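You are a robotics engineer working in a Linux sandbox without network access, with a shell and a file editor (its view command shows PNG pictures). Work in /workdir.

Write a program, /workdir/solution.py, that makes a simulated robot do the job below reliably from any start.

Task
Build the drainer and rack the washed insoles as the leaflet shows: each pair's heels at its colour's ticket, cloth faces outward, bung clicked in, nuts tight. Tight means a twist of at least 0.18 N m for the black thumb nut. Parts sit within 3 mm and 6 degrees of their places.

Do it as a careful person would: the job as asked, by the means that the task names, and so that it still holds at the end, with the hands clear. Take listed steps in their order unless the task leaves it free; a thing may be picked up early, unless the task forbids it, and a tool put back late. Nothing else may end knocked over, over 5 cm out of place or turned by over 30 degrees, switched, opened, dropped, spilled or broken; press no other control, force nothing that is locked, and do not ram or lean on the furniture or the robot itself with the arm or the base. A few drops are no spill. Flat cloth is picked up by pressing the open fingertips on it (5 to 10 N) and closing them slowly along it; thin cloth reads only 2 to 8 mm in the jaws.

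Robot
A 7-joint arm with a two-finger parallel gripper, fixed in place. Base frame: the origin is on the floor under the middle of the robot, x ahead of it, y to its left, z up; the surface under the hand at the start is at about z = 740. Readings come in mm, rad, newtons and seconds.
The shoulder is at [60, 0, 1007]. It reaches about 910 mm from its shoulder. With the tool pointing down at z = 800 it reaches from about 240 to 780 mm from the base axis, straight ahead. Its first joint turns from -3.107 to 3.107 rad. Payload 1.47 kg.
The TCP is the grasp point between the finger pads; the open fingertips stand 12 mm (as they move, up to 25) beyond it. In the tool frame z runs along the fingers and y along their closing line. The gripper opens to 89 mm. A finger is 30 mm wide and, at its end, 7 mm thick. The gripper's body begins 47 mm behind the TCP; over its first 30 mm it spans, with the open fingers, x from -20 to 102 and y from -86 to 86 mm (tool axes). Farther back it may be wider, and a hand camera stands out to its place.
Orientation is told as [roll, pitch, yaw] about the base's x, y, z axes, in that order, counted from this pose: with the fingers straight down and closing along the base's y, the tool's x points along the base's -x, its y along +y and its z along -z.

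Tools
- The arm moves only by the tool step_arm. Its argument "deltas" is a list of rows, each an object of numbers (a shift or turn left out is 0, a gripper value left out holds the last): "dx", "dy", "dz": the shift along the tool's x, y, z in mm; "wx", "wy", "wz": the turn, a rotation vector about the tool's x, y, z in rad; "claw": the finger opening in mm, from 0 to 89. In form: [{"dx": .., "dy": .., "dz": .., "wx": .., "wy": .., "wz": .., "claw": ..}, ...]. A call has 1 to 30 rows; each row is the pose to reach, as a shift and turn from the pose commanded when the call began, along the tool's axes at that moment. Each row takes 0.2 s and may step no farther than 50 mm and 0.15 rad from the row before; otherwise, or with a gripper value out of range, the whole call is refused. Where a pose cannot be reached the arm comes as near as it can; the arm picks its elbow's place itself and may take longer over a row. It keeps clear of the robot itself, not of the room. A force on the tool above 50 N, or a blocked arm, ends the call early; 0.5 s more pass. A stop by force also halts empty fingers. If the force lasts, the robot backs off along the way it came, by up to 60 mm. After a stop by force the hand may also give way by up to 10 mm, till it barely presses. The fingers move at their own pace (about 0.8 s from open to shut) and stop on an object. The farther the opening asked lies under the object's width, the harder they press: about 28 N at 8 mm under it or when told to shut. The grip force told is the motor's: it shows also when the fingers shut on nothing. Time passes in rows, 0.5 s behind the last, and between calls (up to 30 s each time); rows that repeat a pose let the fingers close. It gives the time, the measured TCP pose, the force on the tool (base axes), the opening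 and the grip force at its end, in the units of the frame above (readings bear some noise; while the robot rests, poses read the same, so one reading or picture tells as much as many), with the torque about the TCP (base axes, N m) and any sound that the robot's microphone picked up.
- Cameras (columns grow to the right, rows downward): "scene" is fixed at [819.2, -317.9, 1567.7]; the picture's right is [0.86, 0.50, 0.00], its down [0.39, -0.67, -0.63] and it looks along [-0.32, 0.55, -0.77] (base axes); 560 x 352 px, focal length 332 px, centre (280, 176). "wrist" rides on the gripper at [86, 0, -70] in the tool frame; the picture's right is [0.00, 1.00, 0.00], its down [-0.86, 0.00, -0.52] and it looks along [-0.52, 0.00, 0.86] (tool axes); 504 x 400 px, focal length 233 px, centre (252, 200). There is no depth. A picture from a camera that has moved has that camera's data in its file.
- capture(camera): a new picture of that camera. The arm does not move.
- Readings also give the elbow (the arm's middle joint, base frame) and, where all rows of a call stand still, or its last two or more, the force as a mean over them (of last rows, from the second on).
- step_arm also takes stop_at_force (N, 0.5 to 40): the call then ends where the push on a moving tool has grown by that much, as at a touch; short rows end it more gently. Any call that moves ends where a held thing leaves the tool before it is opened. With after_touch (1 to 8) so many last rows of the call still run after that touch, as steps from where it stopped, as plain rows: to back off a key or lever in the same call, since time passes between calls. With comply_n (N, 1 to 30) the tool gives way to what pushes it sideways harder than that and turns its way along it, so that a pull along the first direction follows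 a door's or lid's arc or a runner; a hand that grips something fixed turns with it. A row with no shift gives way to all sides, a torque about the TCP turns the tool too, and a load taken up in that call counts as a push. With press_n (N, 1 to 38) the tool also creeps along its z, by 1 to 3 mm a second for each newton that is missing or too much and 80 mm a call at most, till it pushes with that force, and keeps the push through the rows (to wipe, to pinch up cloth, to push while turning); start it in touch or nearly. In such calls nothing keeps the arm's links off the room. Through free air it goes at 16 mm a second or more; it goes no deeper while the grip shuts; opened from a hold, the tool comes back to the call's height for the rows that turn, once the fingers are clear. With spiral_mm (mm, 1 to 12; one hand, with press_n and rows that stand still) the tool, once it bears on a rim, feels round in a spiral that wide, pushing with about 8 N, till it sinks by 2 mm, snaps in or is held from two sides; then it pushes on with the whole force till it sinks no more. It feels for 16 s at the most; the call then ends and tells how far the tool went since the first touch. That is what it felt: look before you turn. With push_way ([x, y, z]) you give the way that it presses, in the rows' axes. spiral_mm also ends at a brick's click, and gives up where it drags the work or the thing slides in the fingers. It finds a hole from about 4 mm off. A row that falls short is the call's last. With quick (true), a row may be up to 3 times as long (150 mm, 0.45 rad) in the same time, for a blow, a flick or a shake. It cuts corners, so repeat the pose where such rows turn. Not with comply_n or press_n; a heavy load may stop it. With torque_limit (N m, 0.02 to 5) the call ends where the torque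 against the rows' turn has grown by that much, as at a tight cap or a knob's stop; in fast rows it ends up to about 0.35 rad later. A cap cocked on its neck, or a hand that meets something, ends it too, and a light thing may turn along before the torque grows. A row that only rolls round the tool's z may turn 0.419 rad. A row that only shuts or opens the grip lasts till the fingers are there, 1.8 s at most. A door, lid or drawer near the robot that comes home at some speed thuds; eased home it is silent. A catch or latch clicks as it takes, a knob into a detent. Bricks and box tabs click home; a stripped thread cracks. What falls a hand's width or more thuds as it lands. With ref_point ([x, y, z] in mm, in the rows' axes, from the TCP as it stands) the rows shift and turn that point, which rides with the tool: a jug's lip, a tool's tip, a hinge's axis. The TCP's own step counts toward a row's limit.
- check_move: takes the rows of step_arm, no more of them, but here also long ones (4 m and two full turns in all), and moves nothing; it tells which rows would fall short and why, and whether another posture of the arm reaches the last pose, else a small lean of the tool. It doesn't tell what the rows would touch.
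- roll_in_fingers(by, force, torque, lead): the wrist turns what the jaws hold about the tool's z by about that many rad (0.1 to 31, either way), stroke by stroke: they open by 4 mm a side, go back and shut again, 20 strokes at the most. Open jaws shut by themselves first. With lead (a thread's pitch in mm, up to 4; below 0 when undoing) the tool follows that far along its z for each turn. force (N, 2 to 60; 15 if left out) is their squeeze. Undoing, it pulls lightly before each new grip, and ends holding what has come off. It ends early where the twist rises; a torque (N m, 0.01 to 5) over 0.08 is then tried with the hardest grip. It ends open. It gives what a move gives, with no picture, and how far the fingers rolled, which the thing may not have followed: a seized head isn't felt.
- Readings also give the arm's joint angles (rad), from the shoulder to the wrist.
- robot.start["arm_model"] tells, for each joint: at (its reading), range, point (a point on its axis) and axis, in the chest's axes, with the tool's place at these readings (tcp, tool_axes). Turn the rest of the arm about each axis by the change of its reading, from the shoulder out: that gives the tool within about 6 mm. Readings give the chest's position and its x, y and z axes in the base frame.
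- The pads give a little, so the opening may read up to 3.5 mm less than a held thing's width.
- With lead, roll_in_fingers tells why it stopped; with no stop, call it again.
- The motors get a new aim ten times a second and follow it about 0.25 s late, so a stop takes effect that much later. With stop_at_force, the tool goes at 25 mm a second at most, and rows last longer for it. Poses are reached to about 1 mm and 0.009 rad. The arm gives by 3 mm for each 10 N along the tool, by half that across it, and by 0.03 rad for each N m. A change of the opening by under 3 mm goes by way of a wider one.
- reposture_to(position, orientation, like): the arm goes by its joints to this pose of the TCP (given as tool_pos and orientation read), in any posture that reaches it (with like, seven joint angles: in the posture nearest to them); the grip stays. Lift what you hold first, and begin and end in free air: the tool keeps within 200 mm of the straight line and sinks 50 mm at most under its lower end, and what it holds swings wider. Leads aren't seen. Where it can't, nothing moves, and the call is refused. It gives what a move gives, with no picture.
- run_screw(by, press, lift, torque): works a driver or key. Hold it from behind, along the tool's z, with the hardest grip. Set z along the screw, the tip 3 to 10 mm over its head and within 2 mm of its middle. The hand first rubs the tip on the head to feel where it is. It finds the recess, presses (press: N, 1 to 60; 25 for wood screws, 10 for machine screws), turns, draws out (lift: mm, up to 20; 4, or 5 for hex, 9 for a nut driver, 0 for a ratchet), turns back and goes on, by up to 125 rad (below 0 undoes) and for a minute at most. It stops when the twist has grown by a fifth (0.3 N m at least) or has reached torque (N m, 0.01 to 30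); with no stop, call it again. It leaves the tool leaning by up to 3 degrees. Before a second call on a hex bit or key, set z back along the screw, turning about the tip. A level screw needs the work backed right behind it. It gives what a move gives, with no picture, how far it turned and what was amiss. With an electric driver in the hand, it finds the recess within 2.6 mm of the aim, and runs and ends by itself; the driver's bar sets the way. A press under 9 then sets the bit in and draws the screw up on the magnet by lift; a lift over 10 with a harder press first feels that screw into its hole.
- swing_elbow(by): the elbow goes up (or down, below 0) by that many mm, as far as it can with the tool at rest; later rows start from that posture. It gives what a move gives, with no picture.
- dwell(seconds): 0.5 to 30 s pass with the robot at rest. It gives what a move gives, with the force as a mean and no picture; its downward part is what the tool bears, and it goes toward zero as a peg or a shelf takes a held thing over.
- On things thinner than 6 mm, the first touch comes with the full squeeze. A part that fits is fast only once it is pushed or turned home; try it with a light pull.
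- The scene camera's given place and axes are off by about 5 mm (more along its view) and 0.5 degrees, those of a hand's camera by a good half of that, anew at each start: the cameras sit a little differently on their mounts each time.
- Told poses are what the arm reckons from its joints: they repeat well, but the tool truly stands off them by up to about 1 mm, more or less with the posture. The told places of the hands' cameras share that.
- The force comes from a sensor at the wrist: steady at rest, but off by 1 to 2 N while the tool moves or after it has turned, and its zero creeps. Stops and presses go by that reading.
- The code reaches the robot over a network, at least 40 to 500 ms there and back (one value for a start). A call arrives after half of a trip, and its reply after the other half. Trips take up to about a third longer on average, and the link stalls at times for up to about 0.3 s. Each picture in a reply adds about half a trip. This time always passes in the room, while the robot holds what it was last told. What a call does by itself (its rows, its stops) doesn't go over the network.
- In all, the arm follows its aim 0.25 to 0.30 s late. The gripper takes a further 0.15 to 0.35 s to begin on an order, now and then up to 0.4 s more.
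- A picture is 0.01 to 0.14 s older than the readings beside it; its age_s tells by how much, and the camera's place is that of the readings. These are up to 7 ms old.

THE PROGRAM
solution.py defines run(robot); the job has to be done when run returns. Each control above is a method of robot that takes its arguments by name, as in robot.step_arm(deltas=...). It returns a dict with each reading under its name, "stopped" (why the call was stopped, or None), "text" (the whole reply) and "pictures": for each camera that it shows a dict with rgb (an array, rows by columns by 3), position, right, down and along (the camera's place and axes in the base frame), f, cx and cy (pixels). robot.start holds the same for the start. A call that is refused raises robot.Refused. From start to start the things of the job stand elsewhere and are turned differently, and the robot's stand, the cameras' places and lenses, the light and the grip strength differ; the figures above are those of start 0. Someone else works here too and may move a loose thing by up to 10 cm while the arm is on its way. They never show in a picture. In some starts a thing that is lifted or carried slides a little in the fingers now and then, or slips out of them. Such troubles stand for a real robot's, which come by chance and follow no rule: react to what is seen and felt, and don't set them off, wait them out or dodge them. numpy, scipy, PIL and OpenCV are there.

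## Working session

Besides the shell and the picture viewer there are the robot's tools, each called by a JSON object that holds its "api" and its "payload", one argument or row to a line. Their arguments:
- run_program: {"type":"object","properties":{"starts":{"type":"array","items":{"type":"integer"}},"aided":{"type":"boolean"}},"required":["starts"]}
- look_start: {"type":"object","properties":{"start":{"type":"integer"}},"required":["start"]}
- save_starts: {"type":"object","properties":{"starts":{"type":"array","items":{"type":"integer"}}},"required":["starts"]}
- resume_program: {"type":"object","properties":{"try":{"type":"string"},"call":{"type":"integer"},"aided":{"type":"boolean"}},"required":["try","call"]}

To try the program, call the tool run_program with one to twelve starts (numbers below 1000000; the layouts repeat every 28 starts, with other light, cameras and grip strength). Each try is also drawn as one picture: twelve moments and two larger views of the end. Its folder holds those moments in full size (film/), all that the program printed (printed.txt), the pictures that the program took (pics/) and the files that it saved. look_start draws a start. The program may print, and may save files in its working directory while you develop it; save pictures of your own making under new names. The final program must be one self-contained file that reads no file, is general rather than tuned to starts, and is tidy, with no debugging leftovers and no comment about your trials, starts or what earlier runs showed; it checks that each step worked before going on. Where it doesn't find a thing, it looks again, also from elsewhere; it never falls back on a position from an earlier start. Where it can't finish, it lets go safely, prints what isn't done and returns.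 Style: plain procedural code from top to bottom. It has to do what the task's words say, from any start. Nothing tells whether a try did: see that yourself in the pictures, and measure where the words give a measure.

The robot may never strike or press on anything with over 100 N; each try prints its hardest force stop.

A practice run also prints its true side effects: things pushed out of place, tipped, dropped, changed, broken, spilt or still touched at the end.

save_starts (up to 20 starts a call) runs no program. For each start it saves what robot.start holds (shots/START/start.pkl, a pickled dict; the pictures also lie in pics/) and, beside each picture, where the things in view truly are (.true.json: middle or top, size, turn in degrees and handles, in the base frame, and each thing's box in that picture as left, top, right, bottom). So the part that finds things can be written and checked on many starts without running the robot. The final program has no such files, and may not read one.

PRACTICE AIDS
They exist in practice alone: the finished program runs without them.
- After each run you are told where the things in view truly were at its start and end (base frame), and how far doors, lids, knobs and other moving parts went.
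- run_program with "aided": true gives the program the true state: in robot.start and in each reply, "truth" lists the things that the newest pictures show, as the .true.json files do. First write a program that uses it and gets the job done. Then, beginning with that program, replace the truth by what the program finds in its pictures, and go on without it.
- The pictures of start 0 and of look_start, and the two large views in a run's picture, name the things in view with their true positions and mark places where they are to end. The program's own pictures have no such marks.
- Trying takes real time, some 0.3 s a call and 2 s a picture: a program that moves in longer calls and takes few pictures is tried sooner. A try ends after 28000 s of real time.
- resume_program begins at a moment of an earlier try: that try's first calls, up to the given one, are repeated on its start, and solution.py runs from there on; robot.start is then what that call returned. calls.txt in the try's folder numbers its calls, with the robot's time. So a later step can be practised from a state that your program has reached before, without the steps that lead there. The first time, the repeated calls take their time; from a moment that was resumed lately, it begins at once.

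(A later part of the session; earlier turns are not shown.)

```bash
cd /workdir && cat src/f_plan.py src/e_arm.py
```

```text
# ---------------------------------------------------------------- choosing grips

@functools.lru_cache
def hand_boxes(opening):
    """The hand as boxes in the tool frame (least and greatest corner): four for the fingers, two for their links."""
    half, tip = opening / 2, fingertip(opening)
    boxes = [[(-wide, side * half, low), (wide, side * (half + thick), high)] for wide, thick, low, high in
             ((15, 9, tip - 24, tip), (15, 14, tip - 45, tip - 24), (20, 42, -100, tip - 45)) for side in (-1, 1)]
    boxes += [[(-38, -52, -150), (38, 52, -47)], [(-58, -52, -125), (-35, 52, -72)],
              [(35, -24, -150), (99, 24, -58)], [(35, -24, -150), (114, 24, -76)]]
    return np.sort(np.array(boxes, float), 1)


def gaps(boxes, points):
    """For each box how near the points come to it; below 0 where one is inside."""
    outside = np.maximum(boxes[:, None, 0] - points, points - boxes[:, None, 1])
    return (norm(np.maximum(outside, 0), axis=2) + np.minimum(outside.max(2), 0)).min(1, initial=99)


def obstacles_for(part):
    """Points on all the other things, on the pegs of the posts' stand and on the robot's own foot."""
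    foot = [np.c_[circle(75, *SHOULDER[:2]), np.full(20, z)] for z in np.arange(STATE['table'], SHOULDER[2] + 60, 20)]
    pegs = [apply(item['pose'], lattice((-33, -27, 27, 33), (-3, 3), range(10, 56, 9)))
            for item in THINGS if item['kind'] == 'stand']
    return np.vstack(foot + pegs + [apply(item['pose'], item['points']) for item in others_than(part)])


def lowest_of(tool, opening):
    """The height of the lowest corner of each of the hand's boxes."""
    return tool[2, 3] + (hand_boxes(opening) * tool[2, :3]).min(1).sum(1)


def crowding(tool, opening, obstacles):
    """A cost for how near the hand and arm come to the obstacles and the table; infinite where they would touch."""
    boxes, local = hand_boxes(opening), apply(inv(tool), obstacles)
    near = gaps(boxes, local[np.all((local > (-80, -110, -170)) & (local < (140, 110, 45)), 1)])
    lowest = lowest_of(tool, opening) - STATE['table']
    lowest[:4] -= ground_at(apply(tool, lattice((-15, 15), (-opening / 2 - 8, opening / 2 + 8), [fingertip(opening)])))
    links = posture(tool)[2]
    high = obstacles[obstacles[:, 2] > links[:, 2].min() - 80]
    body = min(near[4:].min(), lowest[4:].min() - FLOOR, links[:, 2].min() - STATE['table'] - 58,
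               norm(links[:, None] - high, axis=2).min(initial=999) - 58)
    if near[:4].min() < 0.5 or lowest[:4].min() < 0.5 or body < 4:
        return np.inf
    return 0.1 * max(4 - near[:4].min(), 0) + 0.3 * max(2 - lowest[:4].min(), 0) + 0.06 * max(16 - body, 0)


def backed(tool, distance):
    """The tool drawn back along its pads, as nearly upward as they allow."""
    slope = tool[2, 1]
    return pose(*distance * unit((0, 0, 1) - slope * tool[:3, 1] - slope ** 2 * tool[:3, 2])) @ tool


def visit_cost(tool, opening, obstacles, height):
    """The cost of a tool pose and of the way to it from above, which is straight up to the given height."""
    if lowest_of(tool, opening).min() < STATE['table']:
        return np.inf
    cost, worst = strain(tool) + strain(raised(tool, height)), 0
    for frame in [tool, backed(tool, 16)] + way_up(backed(tool, 32), 100) if cost < np.inf else []:
        worst = max(worst, crowding(frame, opening, obstacles) if strain(frame) < np.inf else np.inf)
        if worst == np.inf:
            break
    return cost + worst


def grip_at(x, low, heading, pitch, corner, width):
    """The tool with its fingertips down to the given height; pitched, they meet the part toward their lower corner."""
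    corner *= np.clip(pitch / 0.4, -1, 1)
    place = (x, 0, low + (15 - abs(corner)) * abs(np.sin(pitch)))
    return tool_at(place, heading, pitch) @ pose(corner, 0, -fingertip(width))


def grips_of(part):
    """Ways to hold a part, cheapest first: cost, the tool's pose in the part's frame, and the width gripped."""
    kind = part['kind']
    if kind == 'insole':
        top = np.array(SOLE[4:19]) * PAIRS[part['colour']] / 258
        spots = [(abs(x - 30) / 150, x, np.interp(x, *top.T) - 24, 0, 6) for x in (-75, -45, -15, 30, 45, 60, 75)]
    elif kind in ROUND:
        low, width = dict(bung=(10.5, 15), nut=(2.5, 27), post=(104, 18))[kind]
        spots = [(0, 0, low, yaw, width) for yaw in np.arange(12) * np.pi / 12]
    else:
        spots = dict(comb=[(abs(x) / 60, x, 22, 0, 14) for x in range(-112, 113, 28)],
                     handle=[(abs(x) / 60, x, 2, 0, 26) for x in range(-60, 61, 30)],
                     ticket=[(0, 0, 19, 0, 6), (1, 0, 19, np.pi / 2, 24)])[kind]
    pitches = 0.14 * (np.arange(-2, 6) if kind in HALF_SPAN else np.arange(-6, 8))
    grips = [(cost + 1.5 * abs(pitch), grip_at(x, low, yaw + flip, pitch, 0 if kind == 'insole' else 7, width), width)
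             for cost, x, low, yaw, width in spots for flip in (0, np.pi) for pitch in pitches]
    return sorted(grips, key=lambda grip: grip[0])


def fallen_grips(part):
    """More ways to hold a fallen part, from all round; a corner of the pads leaves room to turn it up."""
    # Each spot: cost, the point gripped, the axis of closing, the width, and how far it is from the pads' middle and tip.
    spots = dict(bung=[(0, (0, 0, 7.5), 0, 22, 7, 3)],
                 nut=[(0, (0, 0, z), 0, 27, 4.5, 1) for z in (2.7, 10)] + [(0, (0, 0, 6.3), 0, 27, 0, 3.5)],
                 post=[(abs(z - 115) / 100, (0, 0, z), 0, 18, 10, 4.5) for z in (115, 90, 65, 40, 15)],
                 ticket=[(0, (0, 0, 30), 0, 24, 13.5, 1.2), (1, (0, 0, 10), 0, 24, 10, 1.2), (1, (0, 0, 20), 2, 40, 6, 1.2)],
                 comb=[(abs(x) / 40, (x, 0, 24), axis, width, corner, 5) for x in range(-112, 113, 28)
                       for axis, width, corner in ((2, 48, 0), (2, 48, 10), (1, 14, 0))],
                 handle=[(abs(x) / 60, (x, 0, 6), axis, width, 0, 4) for x in range(-120, 121, 30)
                         for axis, width in ((1, 26), (2, 12))]).get(part['kind'], [])
    across = pose(yaw=np.pi / 2), np.eye(4), twist(turn=(np.pi / 2, 0, 0))
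    return [(1 + cost, pose(*point) @ across[axis] @ tool_at((0, 0, 0), flip, pitch)
             @ pose(side, 0, depth - fingertip(width)), width) for cost, point, axis, width, corner, depth in spots
            for flip in (0, np.pi) for side in {-corner, corner} for pitch in np.arange(-44, 44) * np.pi / 44]


def turns_of(part):
    """The ways in which a part may be turned as it goes into its seat; an insole may only lean a little."""
    if part['kind'] == 'insole':
        return [twist((0, 14 * lean, 0), (lean, 0, 0)) for lean in (0, -0.035, 0.035)]
    count = 24 if part['kind'] in ROUND else 2
    return [pose(yaw=2 * np.pi * i / count) for i in range(count)]


def leaned(grip, lean, width):
    """The grip leaned sideways about its fingertips, which reaches farther."""
    tips = pose(z=fingertip(width))
    return grip @ tips @ twist((0, 0, -min(width / 2 + 6, 16) * abs(lean)), (lean, 0, 0)) @ inv(tips)


def may_end(tool, width):
    """Whether a part might be set down with the tool so: not leaning too far, and above the table."""
    return abs(tool[2, 1]) < 0.6 and tool[2, 2] < 0.3 and lowest_of(tool, width).min() > STATE['table'] + 0.5


def choose_grip(part, grips, targets, height, leans=(0,), least=np.inf):
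    """The cheapest way to hold a part that serves both where it is and at one of the targets, or None."""
    obstacles, plan, lift = obstacles_for(part), None, FREEING.get(part['kind'], 20)
    tools = [(cost + 10 * abs(lean) + 3 * abs((part['pose'] @ grip)[2, 1]), grip, width, lean)
             for cost, grip, width in grips if (part['pose'] @ grip)[2, 2] < 0.3
             and any(may_end(target @ grip, width) for target in targets) for lean in leans]
    arrivals = {}
    for cost, grip, width, lean in sorted(tools, key=lambda tool: tool[0]):
        tool = part['pose'] @ leaned(grip, lean, width)
        if cost >= least:
            break
        if lowest_of(tool, width).min() < STATE['table'] or crowding(tool, width, obstacles) == np.inf:
            continue
        taking, opening = min((visit_cost(tool, width + play, obstacles, lift) + tightness, width + play)
                              for play, tightness in ((5, 1), (10, 0.05), (20, 0)))
        for target in targets if cost + taking < least else ():
            end = target @ grip
            key = tuple(np.round(end, 2).ravel())
            if key not in arrivals:
                arrivals[key] = visit_cost(end, width + 10, obstacles, height) if may_end(end, width) else np.inf
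            if cost + taking + arrivals[key] + 40 * abs(end[2, 1]) < least:
                least = cost + taking + arrivals[key] + 40 * abs(end[2, 1])
                plan = dict(grip=grip, lean=lean, width=width, opening=opening, target=target)
    dev(' plan', least, plan and (plan['grip'][:3, 3], np.arcsin(plan['grip'][2, 0]), plan['lean'])) #DEV
    return plan


def spins_for(part, rest):
    """The turns about the upright with which a part at rest takes up about the same room."""
    count = 2 if np.ptp(apply(rest, part['points'])[:, :2], axis=0).max() > 60 else 8
    return [pose(yaw=2 * np.pi * i / count) for i in range(count)]


def free_spots(part, rest):
    """Poses for a part at rest on the bare table, spread out between the other things, the roomiest first."""
    obstacles, points, spots, spread = obstacles_for(part), apply(rest, part['points']), [], []
    bounds = np.array([[(*points.min(0)[:2], -9), (*points.max(0)[:2], 999)]])
    corners = lattice(*bounds[0].T[:2], [0])
    for radius, bearing, yaw in lattice(range(360, 641, 40), STATE['ahead'] + np.arange(-1.2, 1.2, 0.05), np.arange(6)):
        frame = pose(*SHOULDER[:2], STATE['table'], bearing) @ pose(radius, yaw=yaw * np.pi / 6)
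        if min(map(inland, apply(frame, corners))) > 5 and not ground_at(frame[:3, 3]):
            room = gaps(bounds, apply(inv(frame), obstacles))[0]
            if room > 14:
                spots.append((min(room, 60) - norm(frame[:2, 3] - part['pose'][:2, 3]) / 30, frame))
    for _, frame in sorted(spots, key=lambda spot: -spot[0]):
        if len(spread) < 8 and all(norm(frame[:3, 3] - other[:3, 3]) > 50 for other in spread):
            spread.append(frame)
    spots = [frame @ turn @ rest for frame in spread for turn in spins_for(part, rest)]
    # A small part that lies with its top toward the robot is the easiest to turn up.
    return [spot for spot in spots if part['kind'] in HALF_SPAN
            or spot[:2, 2] @ unit((SHOULDER - spot[:3, 3])[:2]) > 0.7 * norm(spot[:2, 2]) - 0.01]


# ---------------------------------------------------------------- moving the arm

def bearing_of(point):
    return np.arctan2(point[1] - SHOULDER[1], point[0] - SHOULDER[0])


def tool_at(point, heading, pitch=0.0):
    """The tool at a point, its camera toward the heading and its fingers pitched that way."""
    return pose(*point, heading) @ DOWN @ twist(turn=(0, pitch, 0))


def posture(tool):
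    """For a tool pose with the elbow up: the joint angles, the arm's stretch and points along its outer links."""
    axis = tool[:3, 2]
    flange = tool[:3, 3] - 246.8 * axis - SHOULDER
    forearm = unit(flange)
    for _ in range(8):
        link = unit(forearm - axis * (forearm @ axis))
        wrist = flange - 76 * link
        swing = np.arctan2(wrist[1], wrist[0])
        bend = np.arccos(np.clip((wrist @ wrist - 297.7 ** 2 - 351.2 ** 2) / (2 * 297.7 * 351.2), -1, 1))
        upper = np.arctan2(norm(wrist[:2]), wrist[2]) - np.arctan2(351.2 * np.sin(bend), 297.7 + 351.2 * np.cos(bend))
        outward, up = np.array([np.cos(swing), np.sin(swing), 0]), np.array([0, 0, 1.0])
        forearm = np.sin(upper + bend + 0.2225) * outward + np.cos(upper + bend + 0.2225) * up
    across, hinge = np.cross(up, outward), np.cross(link, axis)
    joints = [swing, upper - 0.1773, 0, bend + 0.3998, np.arctan2(np.cross(across, hinge) @ forearm, across @ hinge),
              np.arccos(np.clip(forearm @ axis, -1, 1)), np.arctan2(-hinge @ tool[:3, 0], link @ tool[:3, 0])]
    elbow = 297.7 * (np.sin(upper) * outward + np.cos(upper) * up)
    links = np.vstack([np.linspace(flange + 70 * axis, flange, 3), np.linspace(wrist, elbow, 7)]) + SHOULDER
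    return np.array(joints), norm(wrist), links


def strain(tool):
    """How awkward a tool pose is for the arm; infinite where it is out of reach."""
    joints, stretch, links = posture(tool)
    folded = norm((links[3] - SHOULDER)[:2]) < 95 or abs(joints[0] - bearing_of(tool[:3, 3])) > 1
    if not 140 < stretch < 641 or not 0.2 < joints[5] < 2.9 or abs(joints[6]) > 2.95 or folded:
        return np.inf
    return (max(stretch - 620, 0) / 25) ** 2 + 0.02 * abs(joints[6]) + 0.1 * abs(joints[4]) + max(tool[2, 2] + 0.5, 0)


def within_reach(tool):
    """The pose drawn toward the shoulder's axis as far as the arm's length asks."""
    inward = pose(*(-4 * unit((tool[:3, 3] - SHOULDER)[:2])))
    for _ in range(100):
        if posture(tool)[1] < 641:
            break
        tool = inward @ tool
    return tool


def note(reply):
    tool = twist(reply['tool_pos'], Rotation.from_euler('xyz', reply['orientation']).as_rotvec())
    STATE.update(tool=tool @ pose(yaw=np.pi) @ DOWN, opening=reply['gripper_width'], force=np.array(reply['ft_force']),
                 torque=np.array(reply['wrist_torque']), joints=np.array(reply['joint angles']))
    dev_note(reply) #DEV
    return reply


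def line(start, goal, pace):
    """Poses in even steps of at most pace (mm) from the start to the goal."""
    whole = inv(start) @ goal
    count = int(max(norm(whole[:3, 3]) / pace, norm(turn_of(whole)) / 0.14)) + 1
    return [start @ twist(whole[:3, 3] * part, turn_of(whole) * part) for part in np.arange(1, count + 1) / count]


def follow(path, claw=None, **options):
    """Run the tool through the poses and keep track of the pose commanded."""
    for first in range(0, len(path), 30):
        poses = path[first:first + 30]
        steps = [inv(STATE['aim']) @ frame for frame in poses]
        rows = [dict(zip(('dx', 'dy', 'dz', 'wx', 'wy', 'wz'), map(float, (*step[:3, 3], *turn_of(step)))),
                     **({} if claw is None else dict(claw=float(claw)))) for step in steps]
        reply = note(STATE['robot'].step_arm(deltas=rows, **options))
        STATE['aim'] = poses[-1].copy()
        lag = inv(STATE['aim']) @ STATE['tool']
        if reply['stopped'] or 'press_n' in options or norm(lag[:3, 3]) > 15:
            axis = STATE['tool'][:3, 2]
            STATE['aim'] = (STATE['tool'] if norm(turn_of(lag)) > 0.03 else STATE['aim']).copy()
            STATE['aim'][:3, 3] = STATE['tool'][:3, 3] - 0.15 * (STATE['force'] + axis * (STATE['force'] @ axis))
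            break
    check_grip()
    return reply


def check_grip():
    held = STATE['held']
    if held is not None and STATE['opening'] < 0.6 * STATE['width']:
        held['pose'], STATE['held'] = STATE['tool'] @ STATE['in_hand'], None
        raise RuntimeError('it slipped out of the fingers')


def move(goal, pace=45.0):
    """Move in a straight line through free air."""
    for _ in range(2):
        if follow(line(STATE['aim'], goal, pace))['stopped']:
            raise RuntimeError('a move was stopped')
        if norm(STATE['tool'][:3, 3] - goal[:3, 3]) < 3.5:
            return
        STATE['aim'] = STATE['tool']
    raise RuntimeError('a move fell short')


def feel(goal, force, pace=4.0):
    """Move toward the goal till the push grows by the force; tell whether it did."""
    return bool(follow(line(STATE['aim'], goal, pace), stop_at_force=force)['stopped'])


def settle(goal, points, tolerance=0.5):
    """Trim the pose till the given points (tool frame) stand over their goals."""
    for _ in range(4):
        error = apply(goal, points) - apply(STATE['tool'], points)
        dev('  settle', error.ravel()) #DEV
        if norm(error[:, :2], axis=1).max() < tolerance and abs(error[:, 2]).max() < 1:
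            break
        lag = inv(STATE['tool']) @ goal
        follow([STATE['aim'] @ twist(0.8 * lag[:3, 3], 0.8 * turn_of(lag))])


def set_claw(opening):
    follow([STATE['aim']], claw=np.clip(opening, 0, 89))


def tool_of(joints):
    """The tool's pose at the given joint angles."""
    arm, frame = STATE['arm'], pose(z=SHOULDER[2])
    for angle, at, point, axis in zip(joints, arm['at'], np.array(arm['point']), np.array(arm['axis'])):
        frame = frame @ twist(point, unit(axis) * (angle - at)) @ pose(*-point)
    return frame @ twist(arm['tcp'], turn_of(np.array(arm['tool_axes']).T))


def clearance(tool, obstacles):
    """How near the hand, the forearm and what is held come to the obstacles and the table."""
    held, links = STATE['held'], posture(tool)[2]
    high = obstacles[obstacles[:, 2] > links[:, 2].min() - 80]
    room = [gaps(hand_boxes(STATE['opening']), apply(inv(tool), obstacles)).min(),
            lowest_of(tool, STATE['opening']).min() - STATE['table'],
            norm(links[:, None] - high, axis=2).min(initial=999) - 45]
    if held is not None:
        frame = tool @ STATE['in_hand']
        room += [gaps(bounds_of(held)[None], apply(inv(frame), obstacles))[0],
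                 apply(frame, held['points'])[:, 2].min() - STATE['table'] - 15]
    return min(room)


def swing_to(goal, splits=3):
    """Go by the joints, with the elbow up; a swing that is refused or would pass near something goes in two."""
    robot, joints, obstacles = STATE['robot'], posture(goal)[0], obstacles_for(STATE['held'])
    between = [tool_of(angles) for angles in np.linspace(STATE['joints'], joints, 17)]
    room = [clearance(frame, obstacles) for frame in between]
    if not splits or min(room) > min(28, room[0] - 5, room[-1] - 5):
        angles = Rotation.from_matrix((goal @ DOWN @ pose(yaw=np.pi))[:3, :3]).as_euler('xyz')
        try:
            reply = note(robot.reposture_to(position=goal[:3, 3].tolist(), orientation=angles.tolist(),
                                            like=joints.tolist()))
            STATE['aim'] = STATE['tool'] if reply['stopped'] else goal
            check_grip()
            if reply['stopped']:
                raise RuntimeError(f"a swing was stopped ({reply['stopped']})")
            return
        except robot.Refused:
            dev('  refused', splits, STATE['joints'], joints) #DEV
            if not splits:
                move(goal)
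                return
    dev('  split', min(room)) #DEV
    level = (between[0][2, 3] + between[-1][2, 3]) / 2
    swing_to(within_reach(raised(between[8], max(level - between[8][2, 3], 0) + 12 * splits)), splits - 1)
    swing_to(goal, splits - 1)


def way_up(tool, hang):
    """Poses from the tool's up to where something that hangs so far below it clears the rods and a comb on end."""
    tops = [STATE['table'] + ROD_TOP] + [item['pose'][2, 3] + 120 for item in others_than(STATE['held']) if on_end(item)]
    rise = max(max(tops) + 40 + hang - tool[2, 3], 0)
    return [within_reach(raised(tool, height)) for height in np.linspace(0, rise, int(np.ceil(rise / 36)) + 1)]


def hang_of(tool):
    """How far the hand and what it holds reach below the TCP."""
    lowest = lowest_of(tool, 20).min() - 5
    if STATE['held'] is not None:
        lowest = min(lowest, apply(tool @ STATE['in_hand'], STATE['held']['points'])[:, 2].min())
    return tool[2, 3] - lowest


def climb():
    path = way_up(STATE['aim'], hang_of(STATE['aim']))[1:]
    if path and follow(path)['stopped']:
        raise RuntimeError('the way up was stopped')


def lowest_clear(tool, obstacles):
    """The least height at which the loaded tool has room there."""
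    height = STATE['table'] + hang_of(tool) + 320
    for step in (160, 80, 40, 20, 10, 5):
        if clearance(within_reach(raised(tool, height - step - tool[2, 3])), obstacles) > 24:
            height -= step
    return height


def inland(point):
    """How far a point lies within the part of the table that the things were found on."""
    return cv2.pointPolygonTest(STATE['spread'], (float(point[0]), float(point[1])), True)


def carry(goal):
    """Bring the held part to the goal, round what is tall and low over the rest; tell whether it got there."""
    start, joints, obstacles, routes = STATE['aim'], posture(goal)[0], obstacles_for(STATE['held']), []
    count = int(max(norm((goal - start)[:2, 3]) / 25, abs(joints - STATE['joints']).max() / 0.12)) + 2
    arc = [start] + [tool_of(angles) for angles in np.linspace(STATE['joints'], joints, count)[1:-1]] + [goal]
    for bulge in (0, 60, -60, 120, -120)[:1 + 2 * (count // 7)]:
        way = [pose(*out * unit((frame[:3, 3] - SHOULDER)[:2])) @ frame
               for frame, out in zip(arc, bulge * np.sin(np.linspace(0, np.pi, count)))]
        if not bulge or all(inland(frame[:3, 3]) > 40 and strain(frame) < 1 for frame in way[2:-2]):
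            heights = maximum_filter1d([lowest_clear(frame, obstacles) for frame in way], 3)
            heights = np.minimum(np.maximum.accumulate(heights), np.maximum.accumulate(heights[::-1])[::-1])
            routes.append((heights.mean() + abs(bulge) / 10,
                           [within_reach(raised(frame, z - frame[2, 3])) for frame, z in zip(way, heights)]))
    way = [start] + min(routes, key=lambda route: route[0])[1] + [goal]
    path = [frame for here, there in zip(way, way[1:]) for frame in line(here, there, 32)]
    dev('  carry', len(path), np.int32([r[0] - STATE['table'] for r in routes]), np.int32([f[2, 3] - STATE['table'] for f in way])[::3]); path = dev_carry(path) #DEV
    if follow(path)['stopped']:
        raise RuntimeError('the way was stopped')
    dev('  settle carried', STATE['joints'] - joints) #DEV
    return norm((STATE['tool'] - goal)[:3, 3]) < 4 and abs(STATE['joints'] - joints).max() < 0.8


def travel(goal):
    """Go to the goal; the empty hand goes up, over everything and down."""
    if STATE['held'] is not None and carry(goal):
        return
    climb()
    path = way_up(goal, hang_of(goal))[::-1]
    swing_to(path[0])
    if path[1:] and follow(path[1:])['stopped']:
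        raise RuntimeError('the way down was stopped')


def look():
    note(STATE['robot'].dwell(seconds=0.5))
    check_grip()
    picture = STATE['robot'].capture(camera='wrist')['pictures']['wrist']
    if STATE['held'] is not None:
        STATE['held']['pose'] = STATE['tool'] @ STATE['in_hand']
    dev_look() #DEV
    return view_of(picture, STATE['tool'], STATE['opening'])


def look_from(tool):
    travel(within_reach(tool))
    return look()
```

```bash
cd /workdir && for s in 133 134 135; do echo == $s; ./K 023_start$s 'bung|ticket' 900; done
```

```text
== 133
75 red bung; #26 (0.75 0.68 0.07) [483 -578 751] [0 0 1.]; g 15; DROP 13 25 [519 -287 825]; #33 (0.54 0.25 0.04) [522 -268 755] [0 0.04 1.]; GAVE UP the red bung was not found again; FAILED
793 grey ticket; FETCH 415 -322 740 137 1.00 [0 0 -1.]; g 6.00; DROP 8 11 [396 -336 799]; #176 (0.43 0.48 0.04) [477 -213 762] [0.43 0 0.9]; ERR [66. 110 2.] 25 0; FETCH 695 72 740 -173 1.00 [0 0 -1.]; !the fingers met something; #183 (0.38 0.51 0.00) [438 -245 760] [0.07 0.46 0.89]; ERR [27. 79. 0] 27 0; FETCH 427 -368 740 -150 1.00 [-0.24 0.42 -0.88]; !it is not where it was; #190 (0.50 0.62 0.00) [440 -236 759] [-0.04 0.04 1.]; ERR [30 88. -1.] 2 0; FETCH 695 72 740 6.52 1.00 [0 0 -1.]; !it is not where it was; #197 (0.43 0.59 0.07) [441 -236 760] [0 0 1.]; ERR [30 87. 0] 0 0; FETCH 695 72 740 6.52 1.00 [0 0 -1.]; !it is not where it was; #204 (0.41 0.59 0.07) [441 -236 760] [0 0 1.]; ERR [30 88. 0] 0 0; FETCH 695 72 740 6.52 1.00 [0 0 -1.]; !it is not where it was; #211 (0.44 0.59 0.07) [441 -236 760] [0 0 1.]; ERR [30 87. 0] 0 0; FETCH 695 72 740 6.52 1.00 [0 0 -1.]; !it is not wher
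1113 blue ticket; FETCH 695 72 740 -173 1.00 [0 0 -1.]; g 6.00; DROP 6 25 [434 -289 825]; #255 (0.70 0.64 0.00) [423 -284 760] [-0.31 0.95 0]; ERR [0 0 -3.] 89 87; FETCH 697 -55 740 -4.94 1.00 [-0.07 -0.84 -0.54]; !a move fell short; #262 (0.75 0.57 0.00) [423 -283 760] [0.09 0.99 -0.09]; ERR [1. 0 -3.] 84 87; FETCH 695 72 740 -173 1.00 [-0.1 0.87 -0.48]; g 25; set down 6.67; #269 (0.67 0.25 0.07) [687 69 760] [0 0 1.]; #293 (0.53 0.24 0.00) [395 207 786] [0 0.03 1.]; GAVE UP the blue ticket was not found again; FAILED
1326 orange ticket; FETCH 685 135 740 12 1.00 [0 0 -1.]; g 6.00; DROP 13 31 [581 -231 810]; #310 (0.55 0.40 0.07) [588 -224 760] [0 0 1.]; ERR [0 1. 0] 0 0; FETCH 685 135 740 -167 1.00 [0 0 -1.]; g 6.00; set down -0.00; #317 (0.54 0.39 0.07) [685 135 760] [0 0 1.]; ERR [0 0 0] 0 0; FETCH 685 135 740 -167 1.00 [0 0 -1.]; g 6.00; set down -0.00; #324 (0.59 0.41 0.07) [685 135 760] [0 0 1.]; ERR [0 0 0] 0 0; FETCH 685 135 740 12 1.00 [0 0 -1.]; g 6.00; set down -0.10; #331 (0.52 0.43 0.07) [685 135 760] [0 0 1.]; ERR [0 0 0] 0 0; FETCH 685 135 740 12 1.00 [0 0 -1.]; g 6.00; set down -0.30; #338 (0.53 0.41 0.07) [685 135 760] [0 0 1.]; ERR [0 0 0] 0 0; FETCH 685 135 740 -167 1.00 [0 0 -1.]; g 6.00; set down -0.20; #345 (0.63 0.38 0.07) [686 136 760] [0 0 1.]; ERR [0 0 0] 0 0; FETCH 685 135 740 -167 1.00 [0 0 -1.]; g 6.00; set down 0.20; #352 (0.54 0.39 0.07) [685 135 760] [0 0 1.]; ERR [0 0 
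1717 purple ticket; FETCH 415 -322 740 -42 1.00 [0 0 -1.]; g 6.00; DROP 4 10 [357 -326 800]; #389 (0.56 0.41 0.07) [362 -327 760] [0 0 1.]; ERR [0 0 0] 0 0; FETCH 415 -322 740 -42 1.00 [0 0 -1.]; g 6.00; set down 6.20; #396 (0.38 0.37 0.07) [415 -322 760] [0 0 1.]; ERR [0 0 -6.] 0 0; FETCH 415 -322 740 -42 1.00 [0 0 -1.]; g 6.00; set down -0.20; #403 (0.27 0.45 0.04) [415 -322 764] [-0.08 0 1.]; GAVE UP the purple ticket was not found again; FAILED
== 134
96 red bung; #33 (0.84 0.71 0.07) [302 -364 750] [0 0 1.]; g 15; DROP 6 31 [379 -286 821]; #40 (0.64 0.69 0.07) [420 -233 749] [0 0.97 -0.26]; FETCH 323 -361 744 -173 0.64 [-0.09 0.78 -0.61]; g 21; set down 1.84; #47 (0.66 0.71 0.07) [321 -351 751] [0 0.77 0.64]; g 15; home 6.01
1057 grey ticket; g 24; DROP 17 41 [557 -18 819]; #221 (0.46 0.53 0.04) [587 118 762] [-0.9 0 0.44]; ERR [-85. 107. 11.] 63 90; g 0.00; !the fingers did not get hold of it; #228 (0.40 0.49 0.07) [584 199 759] [0 0 1.]; ERR [-89. 187. 8.] 0 90; !it is not where it was; #235 (0.56 0.38 0.00) [584 222 745] [-1. 0 0.01]; ERR [-89. 211. -6.] 90 90; GAVE UP no way to grip the grey ticket was found; FAILED
1148 blue ticket; g 6.00; DROP 6 41 [357 -131 829]; #243 (0.66 0.43 0.04) [361 -116 758] [0 0 1.]; ERR [-1. -1. -1.] 0 0; g 6.00; home -1.04; placed 0.72 [-0.04 -0.22]
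1216 orange ticket; g 25; DROP 4 34 [399 -281 820]; #254 (0.48 0.49 0.00) [417 -281 784] [0.03 0.07 1.]; ERR [2. -1. -3.] 4 1; g 6.00; home -3.16; placed 0.79 [0.15 -0.4]
1287 purple ticket; g 24; DROP 11 15 [323 -3.22 879]; #265 (0.66 0.56 0.00) [403 107 758] [1. 0.02 0]; ERR [0 -1. -1.] 89 90; NUDGE [-12 16.] 0.00 0.00 0.00; #271 (0.67 0.59 0.00) [393 120 758] [1. 0.02 0.01]; ERR [1. -1. -2.] 90 90; GAVE UP no way to grip the purple ticket was found; FAILED
== 135
75 red bung; #26 (0.78 0.61 0.07) [688 -146 750] [0 0 1.]; g 15; DROP 7 30 [669 17 790]; #33 (0.61 0.48 0.07) [685 33 749] [0 0.97 -0.26]; FETCH 708 47 752 -100 -0.26 [-0.02 0 -1.]; g 22; set down -0.20; #40 (0.62 0.49 0.07) [698 49 749] [0 0.97 -0.26]; FETCH 708 47 752 -100 -0.26 [-0.02 0 -1.]; g 22; set down -0.40; #47 (0.62 0.50 0.07) [697 49 749] [0 0.97 -0.26]; FETCH 708 47 752 -100 -0.26 [-0.02 0 -1.]; g 22; set down -0.40; #54 (0.61 0.50 0.07) [697 49 749] [0 0.97 -0.26]; FETCH 708 47 752 -100 -0.26 [-0.02 0 -1.]; g 21; set down -0.20; #61 (0.62 0.51 0.07) [698 48 749] [0 0.97 -0.26]; FETCH 708 47 752 -100 -0.26 [-0.02 0 -1.]; g 21; set down -0.40; #68 (0.60 0.48 0.07) [698 48 749] [0 0.97 -0.26]; FETCH 708 47 752 -100 -0.26 [-0.02 0 -1.]; g 22; set down -0.70; #75 (0.61 0.49 0.07) [697 49 749] [0 0.97 -0.26]; FETCH 708 47 752 -100 -0.26 [-0.02 0 -1.]; g 22; set down -0.60; #82 (0
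1019 grey ticket; g 5.90; DROP 25 39 [427 221 834]; #223 (0.81 0.70 0.00) [416 262 748] [-0.03 1. -0.02]; ERR [0 1. -3.] 91 90; GAVE UP no way to grip the grey ticket was found; FAILED
1056 blue ticket; g 5.90; DROP 15 43 [471 113 838]; #231 (0.73 0.55 0.07) [567 119 742] [0 1. 0]; ERR [0 0 0] 89 90; FETCH 690 -110 740 155 1.00 [0.35 0.76 -0.54]; g 23; set down 1.57; #238 (0.71 0.16 0.04) [693 -109 756] [-0.01 0 1.]; GAVE UP the blue ticket was not found again; FAILED
1203 orange ticket; g 5.90; DROP 6 17 [553 54 804]; #270 (0.59 0.66 0.07) [569 66 742] [0 1. 0]; ERR [1. 0 0] 89 90; FETCH 651 -103 740 170 1.00 [0.15 0.83 -0.54]; g 24; set down 0.37; #277 (0.56 0.40 0.07) [651 -103 759] [0 0 1.]; ERR [0 0 0] 0 0; g 5.90; home 0.20; placed 0.75 [-0.37 -0.98]
1307 purple ticket; g 5.90; DROP 3 11 [519 37 800]; #288 (0.55 0.36 0.00) [506 62 757] [-0.01 0.07 1.]; ERR [1. 2. -2.] 3 0; g 5.90; home -2.29; placed 0.75 [0.87 0.73]
```

```bash
cd /workdir && ls runs | sed 's/_start.*//' | uniq -c | tr '\n' ' '; echo; for d in runs/01[0-9]_* runs/021_* runs/022_* runs/023_*; do [ -f $d/log.txt ] && grep -n "slipped" $d/printed.txt | head -3 | sed "s|^|$d |"; done | cut -c1-150
```

```text
      1 002       1 004       1 005       1 006       1 007       4 008      12 009       2 010       1 011       1 012       1 013       1 014      12 015       9 016      10 017       1 018      12 019       8 020      12 021       1 022       6 023 
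runs/015_start0 1:Trouble with the purple ticket: it slipped out of the fingers.
runs/016_start0 1:Trouble with the red bung: it slipped out of the fingers.
runs/016_start3 2:Trouble with the teal handle: it slipped out of the fingers.
runs/017_start9 1:Trouble with the white comb: it slipped out of the fingers.
runs/019_start18 1:Trouble with the orange ticket: it slipped out of the fingers.
runs/019_start21 6:Trouble with the black post: it slipped out of the fingers.
runs/019_start23 2:Trouble with the blue ticket: it slipped out of the fingers.
runs/019_start25 1:Trouble with the grey ticket: it slipped out of the fingers.
runs/019_start26 3:Trouble with the teal handle: it slipped out of the fingers.
runs/019_start26 11:The hand could not get clear: it slipped out of the fingers.
runs/019_start27 3:Trouble with the purple insole: it slipped out of the fingers.
runs/019_start27 5:Trouble with the black nut: it slipped out of the fingers.
runs/021_start18 3:Trouble with the white comb: it slipped out of the fingers.
runs/021_start18 4:Trouble with the white comb: it slipped out of the fingers.
runs/021_start25 1:Trouble with the orange ticket: it slipped out of the fingers.
runs/021_start27 2:Trouble with the orange insole: it slipped out of the fingers.
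runs/021_start29 1:Trouble with the white comb: it slipped out of the fingers.
runs/021_start29 3:Trouble with the black nut: it slipped out of the fingers.
runs/021_start9 2:Trouble with the black nut: it slipped out of the fingers.
```

```bash
cd /workdir && cat src/c_edges.py && cat h.py dev.py v1.py
```

```text
# ---------------------------------------------------------------- fitting shapes to pictures

def view_of(picture, tool, opening):
    """A picture of the wrist camera, with the hand that hides a part of it."""
    solids = [prism(rectangle(-40, 40, -60, 60), -150, -45, 'black')]
    for side in (-1, 1):
        inner, tip = side * (opening / 2 - 1), fingertip(opening)
        solids += [prism(rectangle(-17, 17, inner, inner + side * 19), -30, tip + 2, 'black'),
                   prism(rectangle(-21, 21, inner, inner + side * 50), -80, tip - 42, 'black')]
    return dict(hand=thing('hand', solids, tool), f=picture['f'], centre=np.array([picture['cx'], picture['cy']]) - 0.5,
                soft=cv2.GaussianBlur(np.float32(picture['rgb'] * STATE['gain']), (0, 0), 0.6))


def fingertip(opening):
    """How far the fingertips stand beyond the TCP."""
    return float(np.interp(opening, (20, 40, 60, 89), (25.5, 24.3, 21, 12.5)))


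def camera_of(view):
    return view['hand']['pose'] @ STATE['mount']


def project(view, points):
    local = apply(inv(camera_of(view)), points)
    return local[..., :2] / np.maximum(local[..., 2:], 1.0) * view['f'] + view['centre']


def rays_of(view, pixels):
    flat = (np.asarray(pixels, float) - view['centre']) / view['f']
    return unit(np.c_[flat, np.ones(len(flat))]) @ camera_of(view)[:3, :3].T


def sample(image, pixels, how=cv2.INTER_LINEAR):
    pixels = np.float32(pixels)
    return cv2.remap(image, pixels[..., 0], pixels[..., 1], how, borderMode=cv2.BORDER_REPLICATE)


def inside(view, pixels):
    """Whether pixels lie in the picture, above the rows where the wrist may show."""
    return np.all((pixels > 4) & (pixels < np.array(view['soft'].shape[1::-1]) - (5, 35)), -1)


def seen_edges(view, item):
    """The edge points of a thing that a view should show: place, picture normal and change of colour."""
    frame, eye = item['pose'], camera_of(view)[:3, 3]
    point, tangent, face1, face2 = item['edges'].transpose(1, 0, 2)
    to_eye = apply(inv(frame), eye) - point
    front1, front2 = np.sum(face1 * to_eye, 1) > 0, np.sum(face2 * to_eye, 1) > 0
    pixel = project(view, apply(frame, point))
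    keep = inside(view, pixel) & ((front1 != front2) | (front1 & (np.sum(face1 * face2, 1) < 0.87)))
    point, tangent, pixel, distance = point[keep], tangent[keep], pixel[keep], norm(to_eye[keep], axis=1)
    along = unit(project(view, apply(frame, point + tangent)) - pixel)
    normal = np.c_[-along[:, 1], along[:, 0]]
    scene = [item] + others_than(item) + [view['hand']]
    depth, colour, owner = cast(scene, eye, rays_of(view, np.vstack([pixel + 0.8 * normal, pixel - 0.8 * normal])))
    depth, colour, owner = depth.reshape(2, -1), colour.reshape(2, -1, 3), owner.reshape(2, -1)
    direct = cast(scene, eye, rays_of(view, pixel))[0]
    change = colour[0] - colour[1]
    keep = (direct > distance - 1.0) & (norm(change, axis=1) > 6) & (owner == 0).any(0)
    keep &= ~((owner > 0) & (depth < distance - 4)).any(0)
    keep &= (owner != len(scene) - 1).all(0) | (norm(change, axis=1) > 60)
    return point[keep], normal[keep], change[keep]


def edge_strength(view, pixel, normal, change, steps):
    """How much the picture looks like the expected edge at the given steps along each normal."""
    places = pixel[:, None] + steps[:, None] * normal[:, None]
    ahead = sample(view['soft'], places + 0.7 * normal[:, None], cv2.INTER_CUBIC)
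    behind = sample(view['soft'], places - 0.7 * normal[:, None], cv2.INTER_CUBIC)
    known = norm(change, axis=1) > 105
    strength = np.where(known[:, None], np.sum((ahead - behind) * unit(change)[:, None], 2),
                        norm(ahead - behind, axis=2))
    return np.maximum(strength, 0) / (50 + (ahead + behind).mean((1, 2))[:, None] / 2)


def match_edges(view, frame, edges, reach):
    """For each edge point the step along its normal to the edge in the picture, and the trust in it."""
    point, normal, change = edges
    steps = np.arange(-reach - 0.5, reach + 0.6, 0.5)
    strength = edge_strength(view, project(view, apply(frame, point)), normal, change, steps)
    left, middle, right = strength[:, :-2], strength[:, 1:-1], strength[:, 2:]
    peaks = np.where((middle >= left) & (middle > right), middle, 0)
    best = np.argmax(peaks ** 0.7 * np.exp(-(steps[1:-1] / reach) ** 2), 1)
    left, middle, right, peak = (a[np.arange(len(best)), best] for a in (left, middle, right, peaks))
    step = steps[best + 1] + 0.25 * np.clip((right - left) / np.maximum(2 * middle - left - right, 1e-6), -1, 1)
    return step, peak ** 2 / (peak ** 2 + 0.1 ** 2)


def edge_rows(view, frame, point, normal):
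    """How each edge point moves along its normal with a twist of the thing and of the camera."""
    relative = inv(camera_of(view)) @ frame
    local = apply(relative, point)
    slope = np.c_[normal, -np.sum(normal * local[:, :2], 1) / local[:, 2]] * view['f'] / local[:, 2:]
    own = slope @ relative[:3, :3]
    return np.c_[own, np.cross(point, own)], -np.c_[slope, np.cross(local, slope)]


def fit(item, views, reaches, slack=ON_TABLE, axes=None, mount_slack=(1e-6,) * 6):
    """Move a thing within its slack (and the camera on its mount) till its edges lie on those in the views."""
    axes = pose(*item['pose'][:3, 3]) if axes is None else axes
    local, mount = inv(axes) @ item['pose'], STATE['mount']
    if item['kind'] in ROUND:
        slack = np.r_[slack[:3], np.where(abs(local[:3, 2]) > 0.99, 1e-5, slack[3:])]
    stiffness, moved = 0.5 / np.r_[slack, mount_slack] ** 2, np.zeros(12)
    for reach in reaches:
        edges = [seen_edges(view, item) for view in views]
        for _ in range(2):
            matrix, vector = np.diag(stiffness), -stiffness * moved
            for view, (point, normal, change) in zip(views, edges):
                if len(point):
                    step, trust = match_edges(view, item['pose'], (point, normal, change), reach)
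                    weight = trust / (1 + (3 * step / reach) ** 2) * np.where(norm(change, axis=1) > 105, 1, 0.25)
                    rows = np.hstack(edge_rows(view, item['pose'] @ inv(local), apply(local, point), normal))
                    matrix, vector = matrix + rows.T @ (rows * weight[:, None]), vector + rows.T @ (weight * step)
            moved += np.linalg.solve(matrix, vector)
            set_pose(item, axes @ twist(moved[:3], moved[3:6]) @ local)
            STATE['mount'] = mount @ twist(moved[6:9], moved[9:])
    return agreement(item, views)


def agreement(item, views):
    """The share of a thing's expected edges that the views do show."""
    found, count = 0.0, 2
    for view in views:
        edges = seen_edges(view, item)
        if len(edges[0]):
            step, trust = match_edges(view, item['pose'], edges, 3)
            weight = np.clip(norm(edges[2], axis=1) / 105, 0.3, 1)
            found, count = found + np.sum(weight * trust * np.exp(-step ** 2)), count + weight.sum()
    return found / count


import pickle,time,sys,glob
for f in sorted(glob.glob('/workdir/src/*.py')): exec(compile(open(f).read(),f,'exec'))
exec(open('/workdir/dev.py').read())
from u import save,grid
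np.set_printoptions(suppress=True,precision=2,linewidth=190)
def T4(R,p):
    H=np.eye(4);H[:3,:3]=Rotation.from_matrix(R).as_matrix();H[:3,3]=p;return H
def load9(s):
    P,T=pickle.load(open(f'runs/009_start{s}/pics.pkl','rb'))
    THINGS.clear();STATE.update(table=740.,gain=np.ones(3))
    p=P[0];STATE['mount']=inv(T4(p['tR'],p['tp']))@T4(np.c_[p['right'],p['down'],p['along']],p['position'])
    return [view_of(p,T4(p['tR'],p['tp']),p['w']) for p in P],T
def draw(v,k=2,things=None):
    im=cv2.resize(np.uint8(np.clip(v['soft'],0,255)),None,fx=k,fy=k,interpolation=cv2.INTER_CUBIC)
    for t in things or THINGS:
        e=seen_edges(v,t)
        for q,c in zip(project(v,apply(t['pose'],e[0])),e[2]): cv2.circle(im,tuple(np.int32((q+.5)*k)),1 if k>1.5 else 0,(255,0,0) if norm(c)>105 else (0,0,255),-1)
    return im
def show(f): return f'{f[0,3]:.1f} {f[1,3]:.1f} {f[2,3]:.1f} {np.degrees(yaw_of(f)):.1f}'
import json,os
def replay(run,n):
    """state and view at look n (1-based)"""
    L=pickle.load(open(f'runs/{run}/looks.pkl','rb'));l=L[n-1]
    F=sorted(glob.glob(f'runs/{run}/pics/*wrist.png'),key=lambda f:int(f.split('/')[-1].split('_')[0]));f=F[n-1+len(F)-len(L)];p=json.load(open(f.replace('.png','.json')));p['rgb']=cv2.imread(f)[:,:,::-1]
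    THINGS[:]=[dict(model(t['kind'],t['colour']),**t) for t in l['things']]
    for t in THINGS: t['base']=None if t['base'] is None else THINGS[t['base']]
    STATE.update({k:l[k] for k in('tool','opening','mount','table','gain','in_hand','ahead','width')},held=THINGS[l['held'].index(True)] if any(l['held']) else None,aim=l['tool'])
    v=view_of(p,l['tool'],l['opening']);v['p']=p;return v
AM=pickle.load(open('shots/0/start.pkl','rb'))['arm_model']
def fk(q):
    T=np.eye(4)
    for a,b,p,x in zip(q,AM['at'],AM['point'],AM['axis']): T=T@pose(*p)@twist(turn=unit(np.array(x))*(a-b))@pose(*-np.array(p))
    return pose(z=1007)@T@T4(np.array(AM['tool_axes']).T,AM['tcp'])
def state(run,n):
    l=pickle.load(open(f'runs/{run}/looks.pkl','rb'))[n-1]
    THINGS[:]=[dict(model(t['kind'],t['colour']),**t) for t in l['things']]
    for t in THINGS: t['base']=None if t['base'] is None else THINGS[t['base']]
    STATE.update({k:l[k] for k in('tool','opening','mount','table','gain','in_hand','ahead','width','spread')},held=None,aim=l['tool'],arm=AM)


import pickle,re,time,traceback
np.set_printoptions(suppress=True,precision=2,linewidth=190)
DEV=dict(log=[],looks=[],calls=0,t=0)
def show(f): return f'{f[0,3]:.1f} {f[1,3]:.1f} {f[2,3]:.1f} {np.degrees(yaw_of(f)):.2f}'
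def fmt(a):
    if isinstance(a,(float,np.floating)): return f'{a:.2f}'
    if isinstance(a,(tuple,list)): return '('+' '.join(map(fmt,a))+')'
    return re.sub(r'\s+',' ',str(a)) if isinstance(a,np.ndarray) else str(a)
def dev(*a): DEV['log'].append(f"{DEV['calls']:4d} {len(DEV['looks']):3d} {DEV['t']:4.0f} "+' '.join(map(fmt,a)))
def dev_note(r):
    DEV['calls']+=1;DEV['t']=r['t']
    extra=[l for l in r['text'].split('\n') if l and not re.match(r'(t|tool_pos|orientation|ft_force|wrist_torque|gripper_width|grasp_force|joint angles|elbow|chest position|chest axes|mean force|joints allow|stops so far)\b.*:',l)]
    if extra or r.get('stopped'): dev('    >',(str(r.get('stopped'))+' | '+' / '.join(l for l in extra if not r.get('stopped') or r['stopped'] not in l)).replace('the force on the tool changed by as much as was asked; the commanded pose now lies on the row\'s line, as far along as the tool got','TOUCH')[:400])
def dev_look():
    DEV['calls']+=1
    DEV['looks'].append(dict({k:STATE.get(k) for k in('tool','opening','mount','table','gain','in_hand','ahead','width','spread')},held=[t is STATE['held'] for t in THINGS],things=[{k:(v if k!='base' else ([i for i,o in enumerate(THINGS) if o is v]+[None])[0]) for k,v in t.items() if k not in('solids','edges','points','home')} for t in THINGS]))
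def dev_draw(v,things,k=2):
    im=cv2.resize(np.uint8(np.clip(v['soft'],0,255)),None,fx=k,fy=k,interpolation=cv2.INTER_CUBIC)
    for t in things:
        e=seen_edges(v,t)
        for q,c in zip(project(v,apply(t['pose'],e[0])),e[2]): cv2.circle(im,tuple(np.int32((q+.5)*k)),1,(255,0,0) if norm(c)>105 else (0,0,255),-1)
    cv2.imwrite(f"o{len(DEV['looks']):03d}.jpg",im[:,:,::-1])
_run=run
def run(robot):
    try: _run(robot)
    except Exception as e: dev('CRASH',traceback.format_exc());print('CRASH',repr(e)[:200])
    finally:
        dev('END cpu',time.process_time());open('log.txt','w').write('\n'.join(DEV['log'])+'\n');pickle.dump(DEV['looks'],open('looks.pkl','wb'))

def dev_carry(path): return path
exec(open('h.py').read())
ims=[]
for a in sys.argv[2:]:
    r,ns=a.split(':')
    for n in ns.split(','):
        v=replay(r,int(n));im=np.ascontiguousarray(v['p']['rgb']);cv2.putText(im,f'{r} {n}',(5,15),0,0.5,(255,0,0),1);ims.append(im);print(r,n,show(STATE['tool']))
save('a',grid(ims,int(sys.argv[1])))
```

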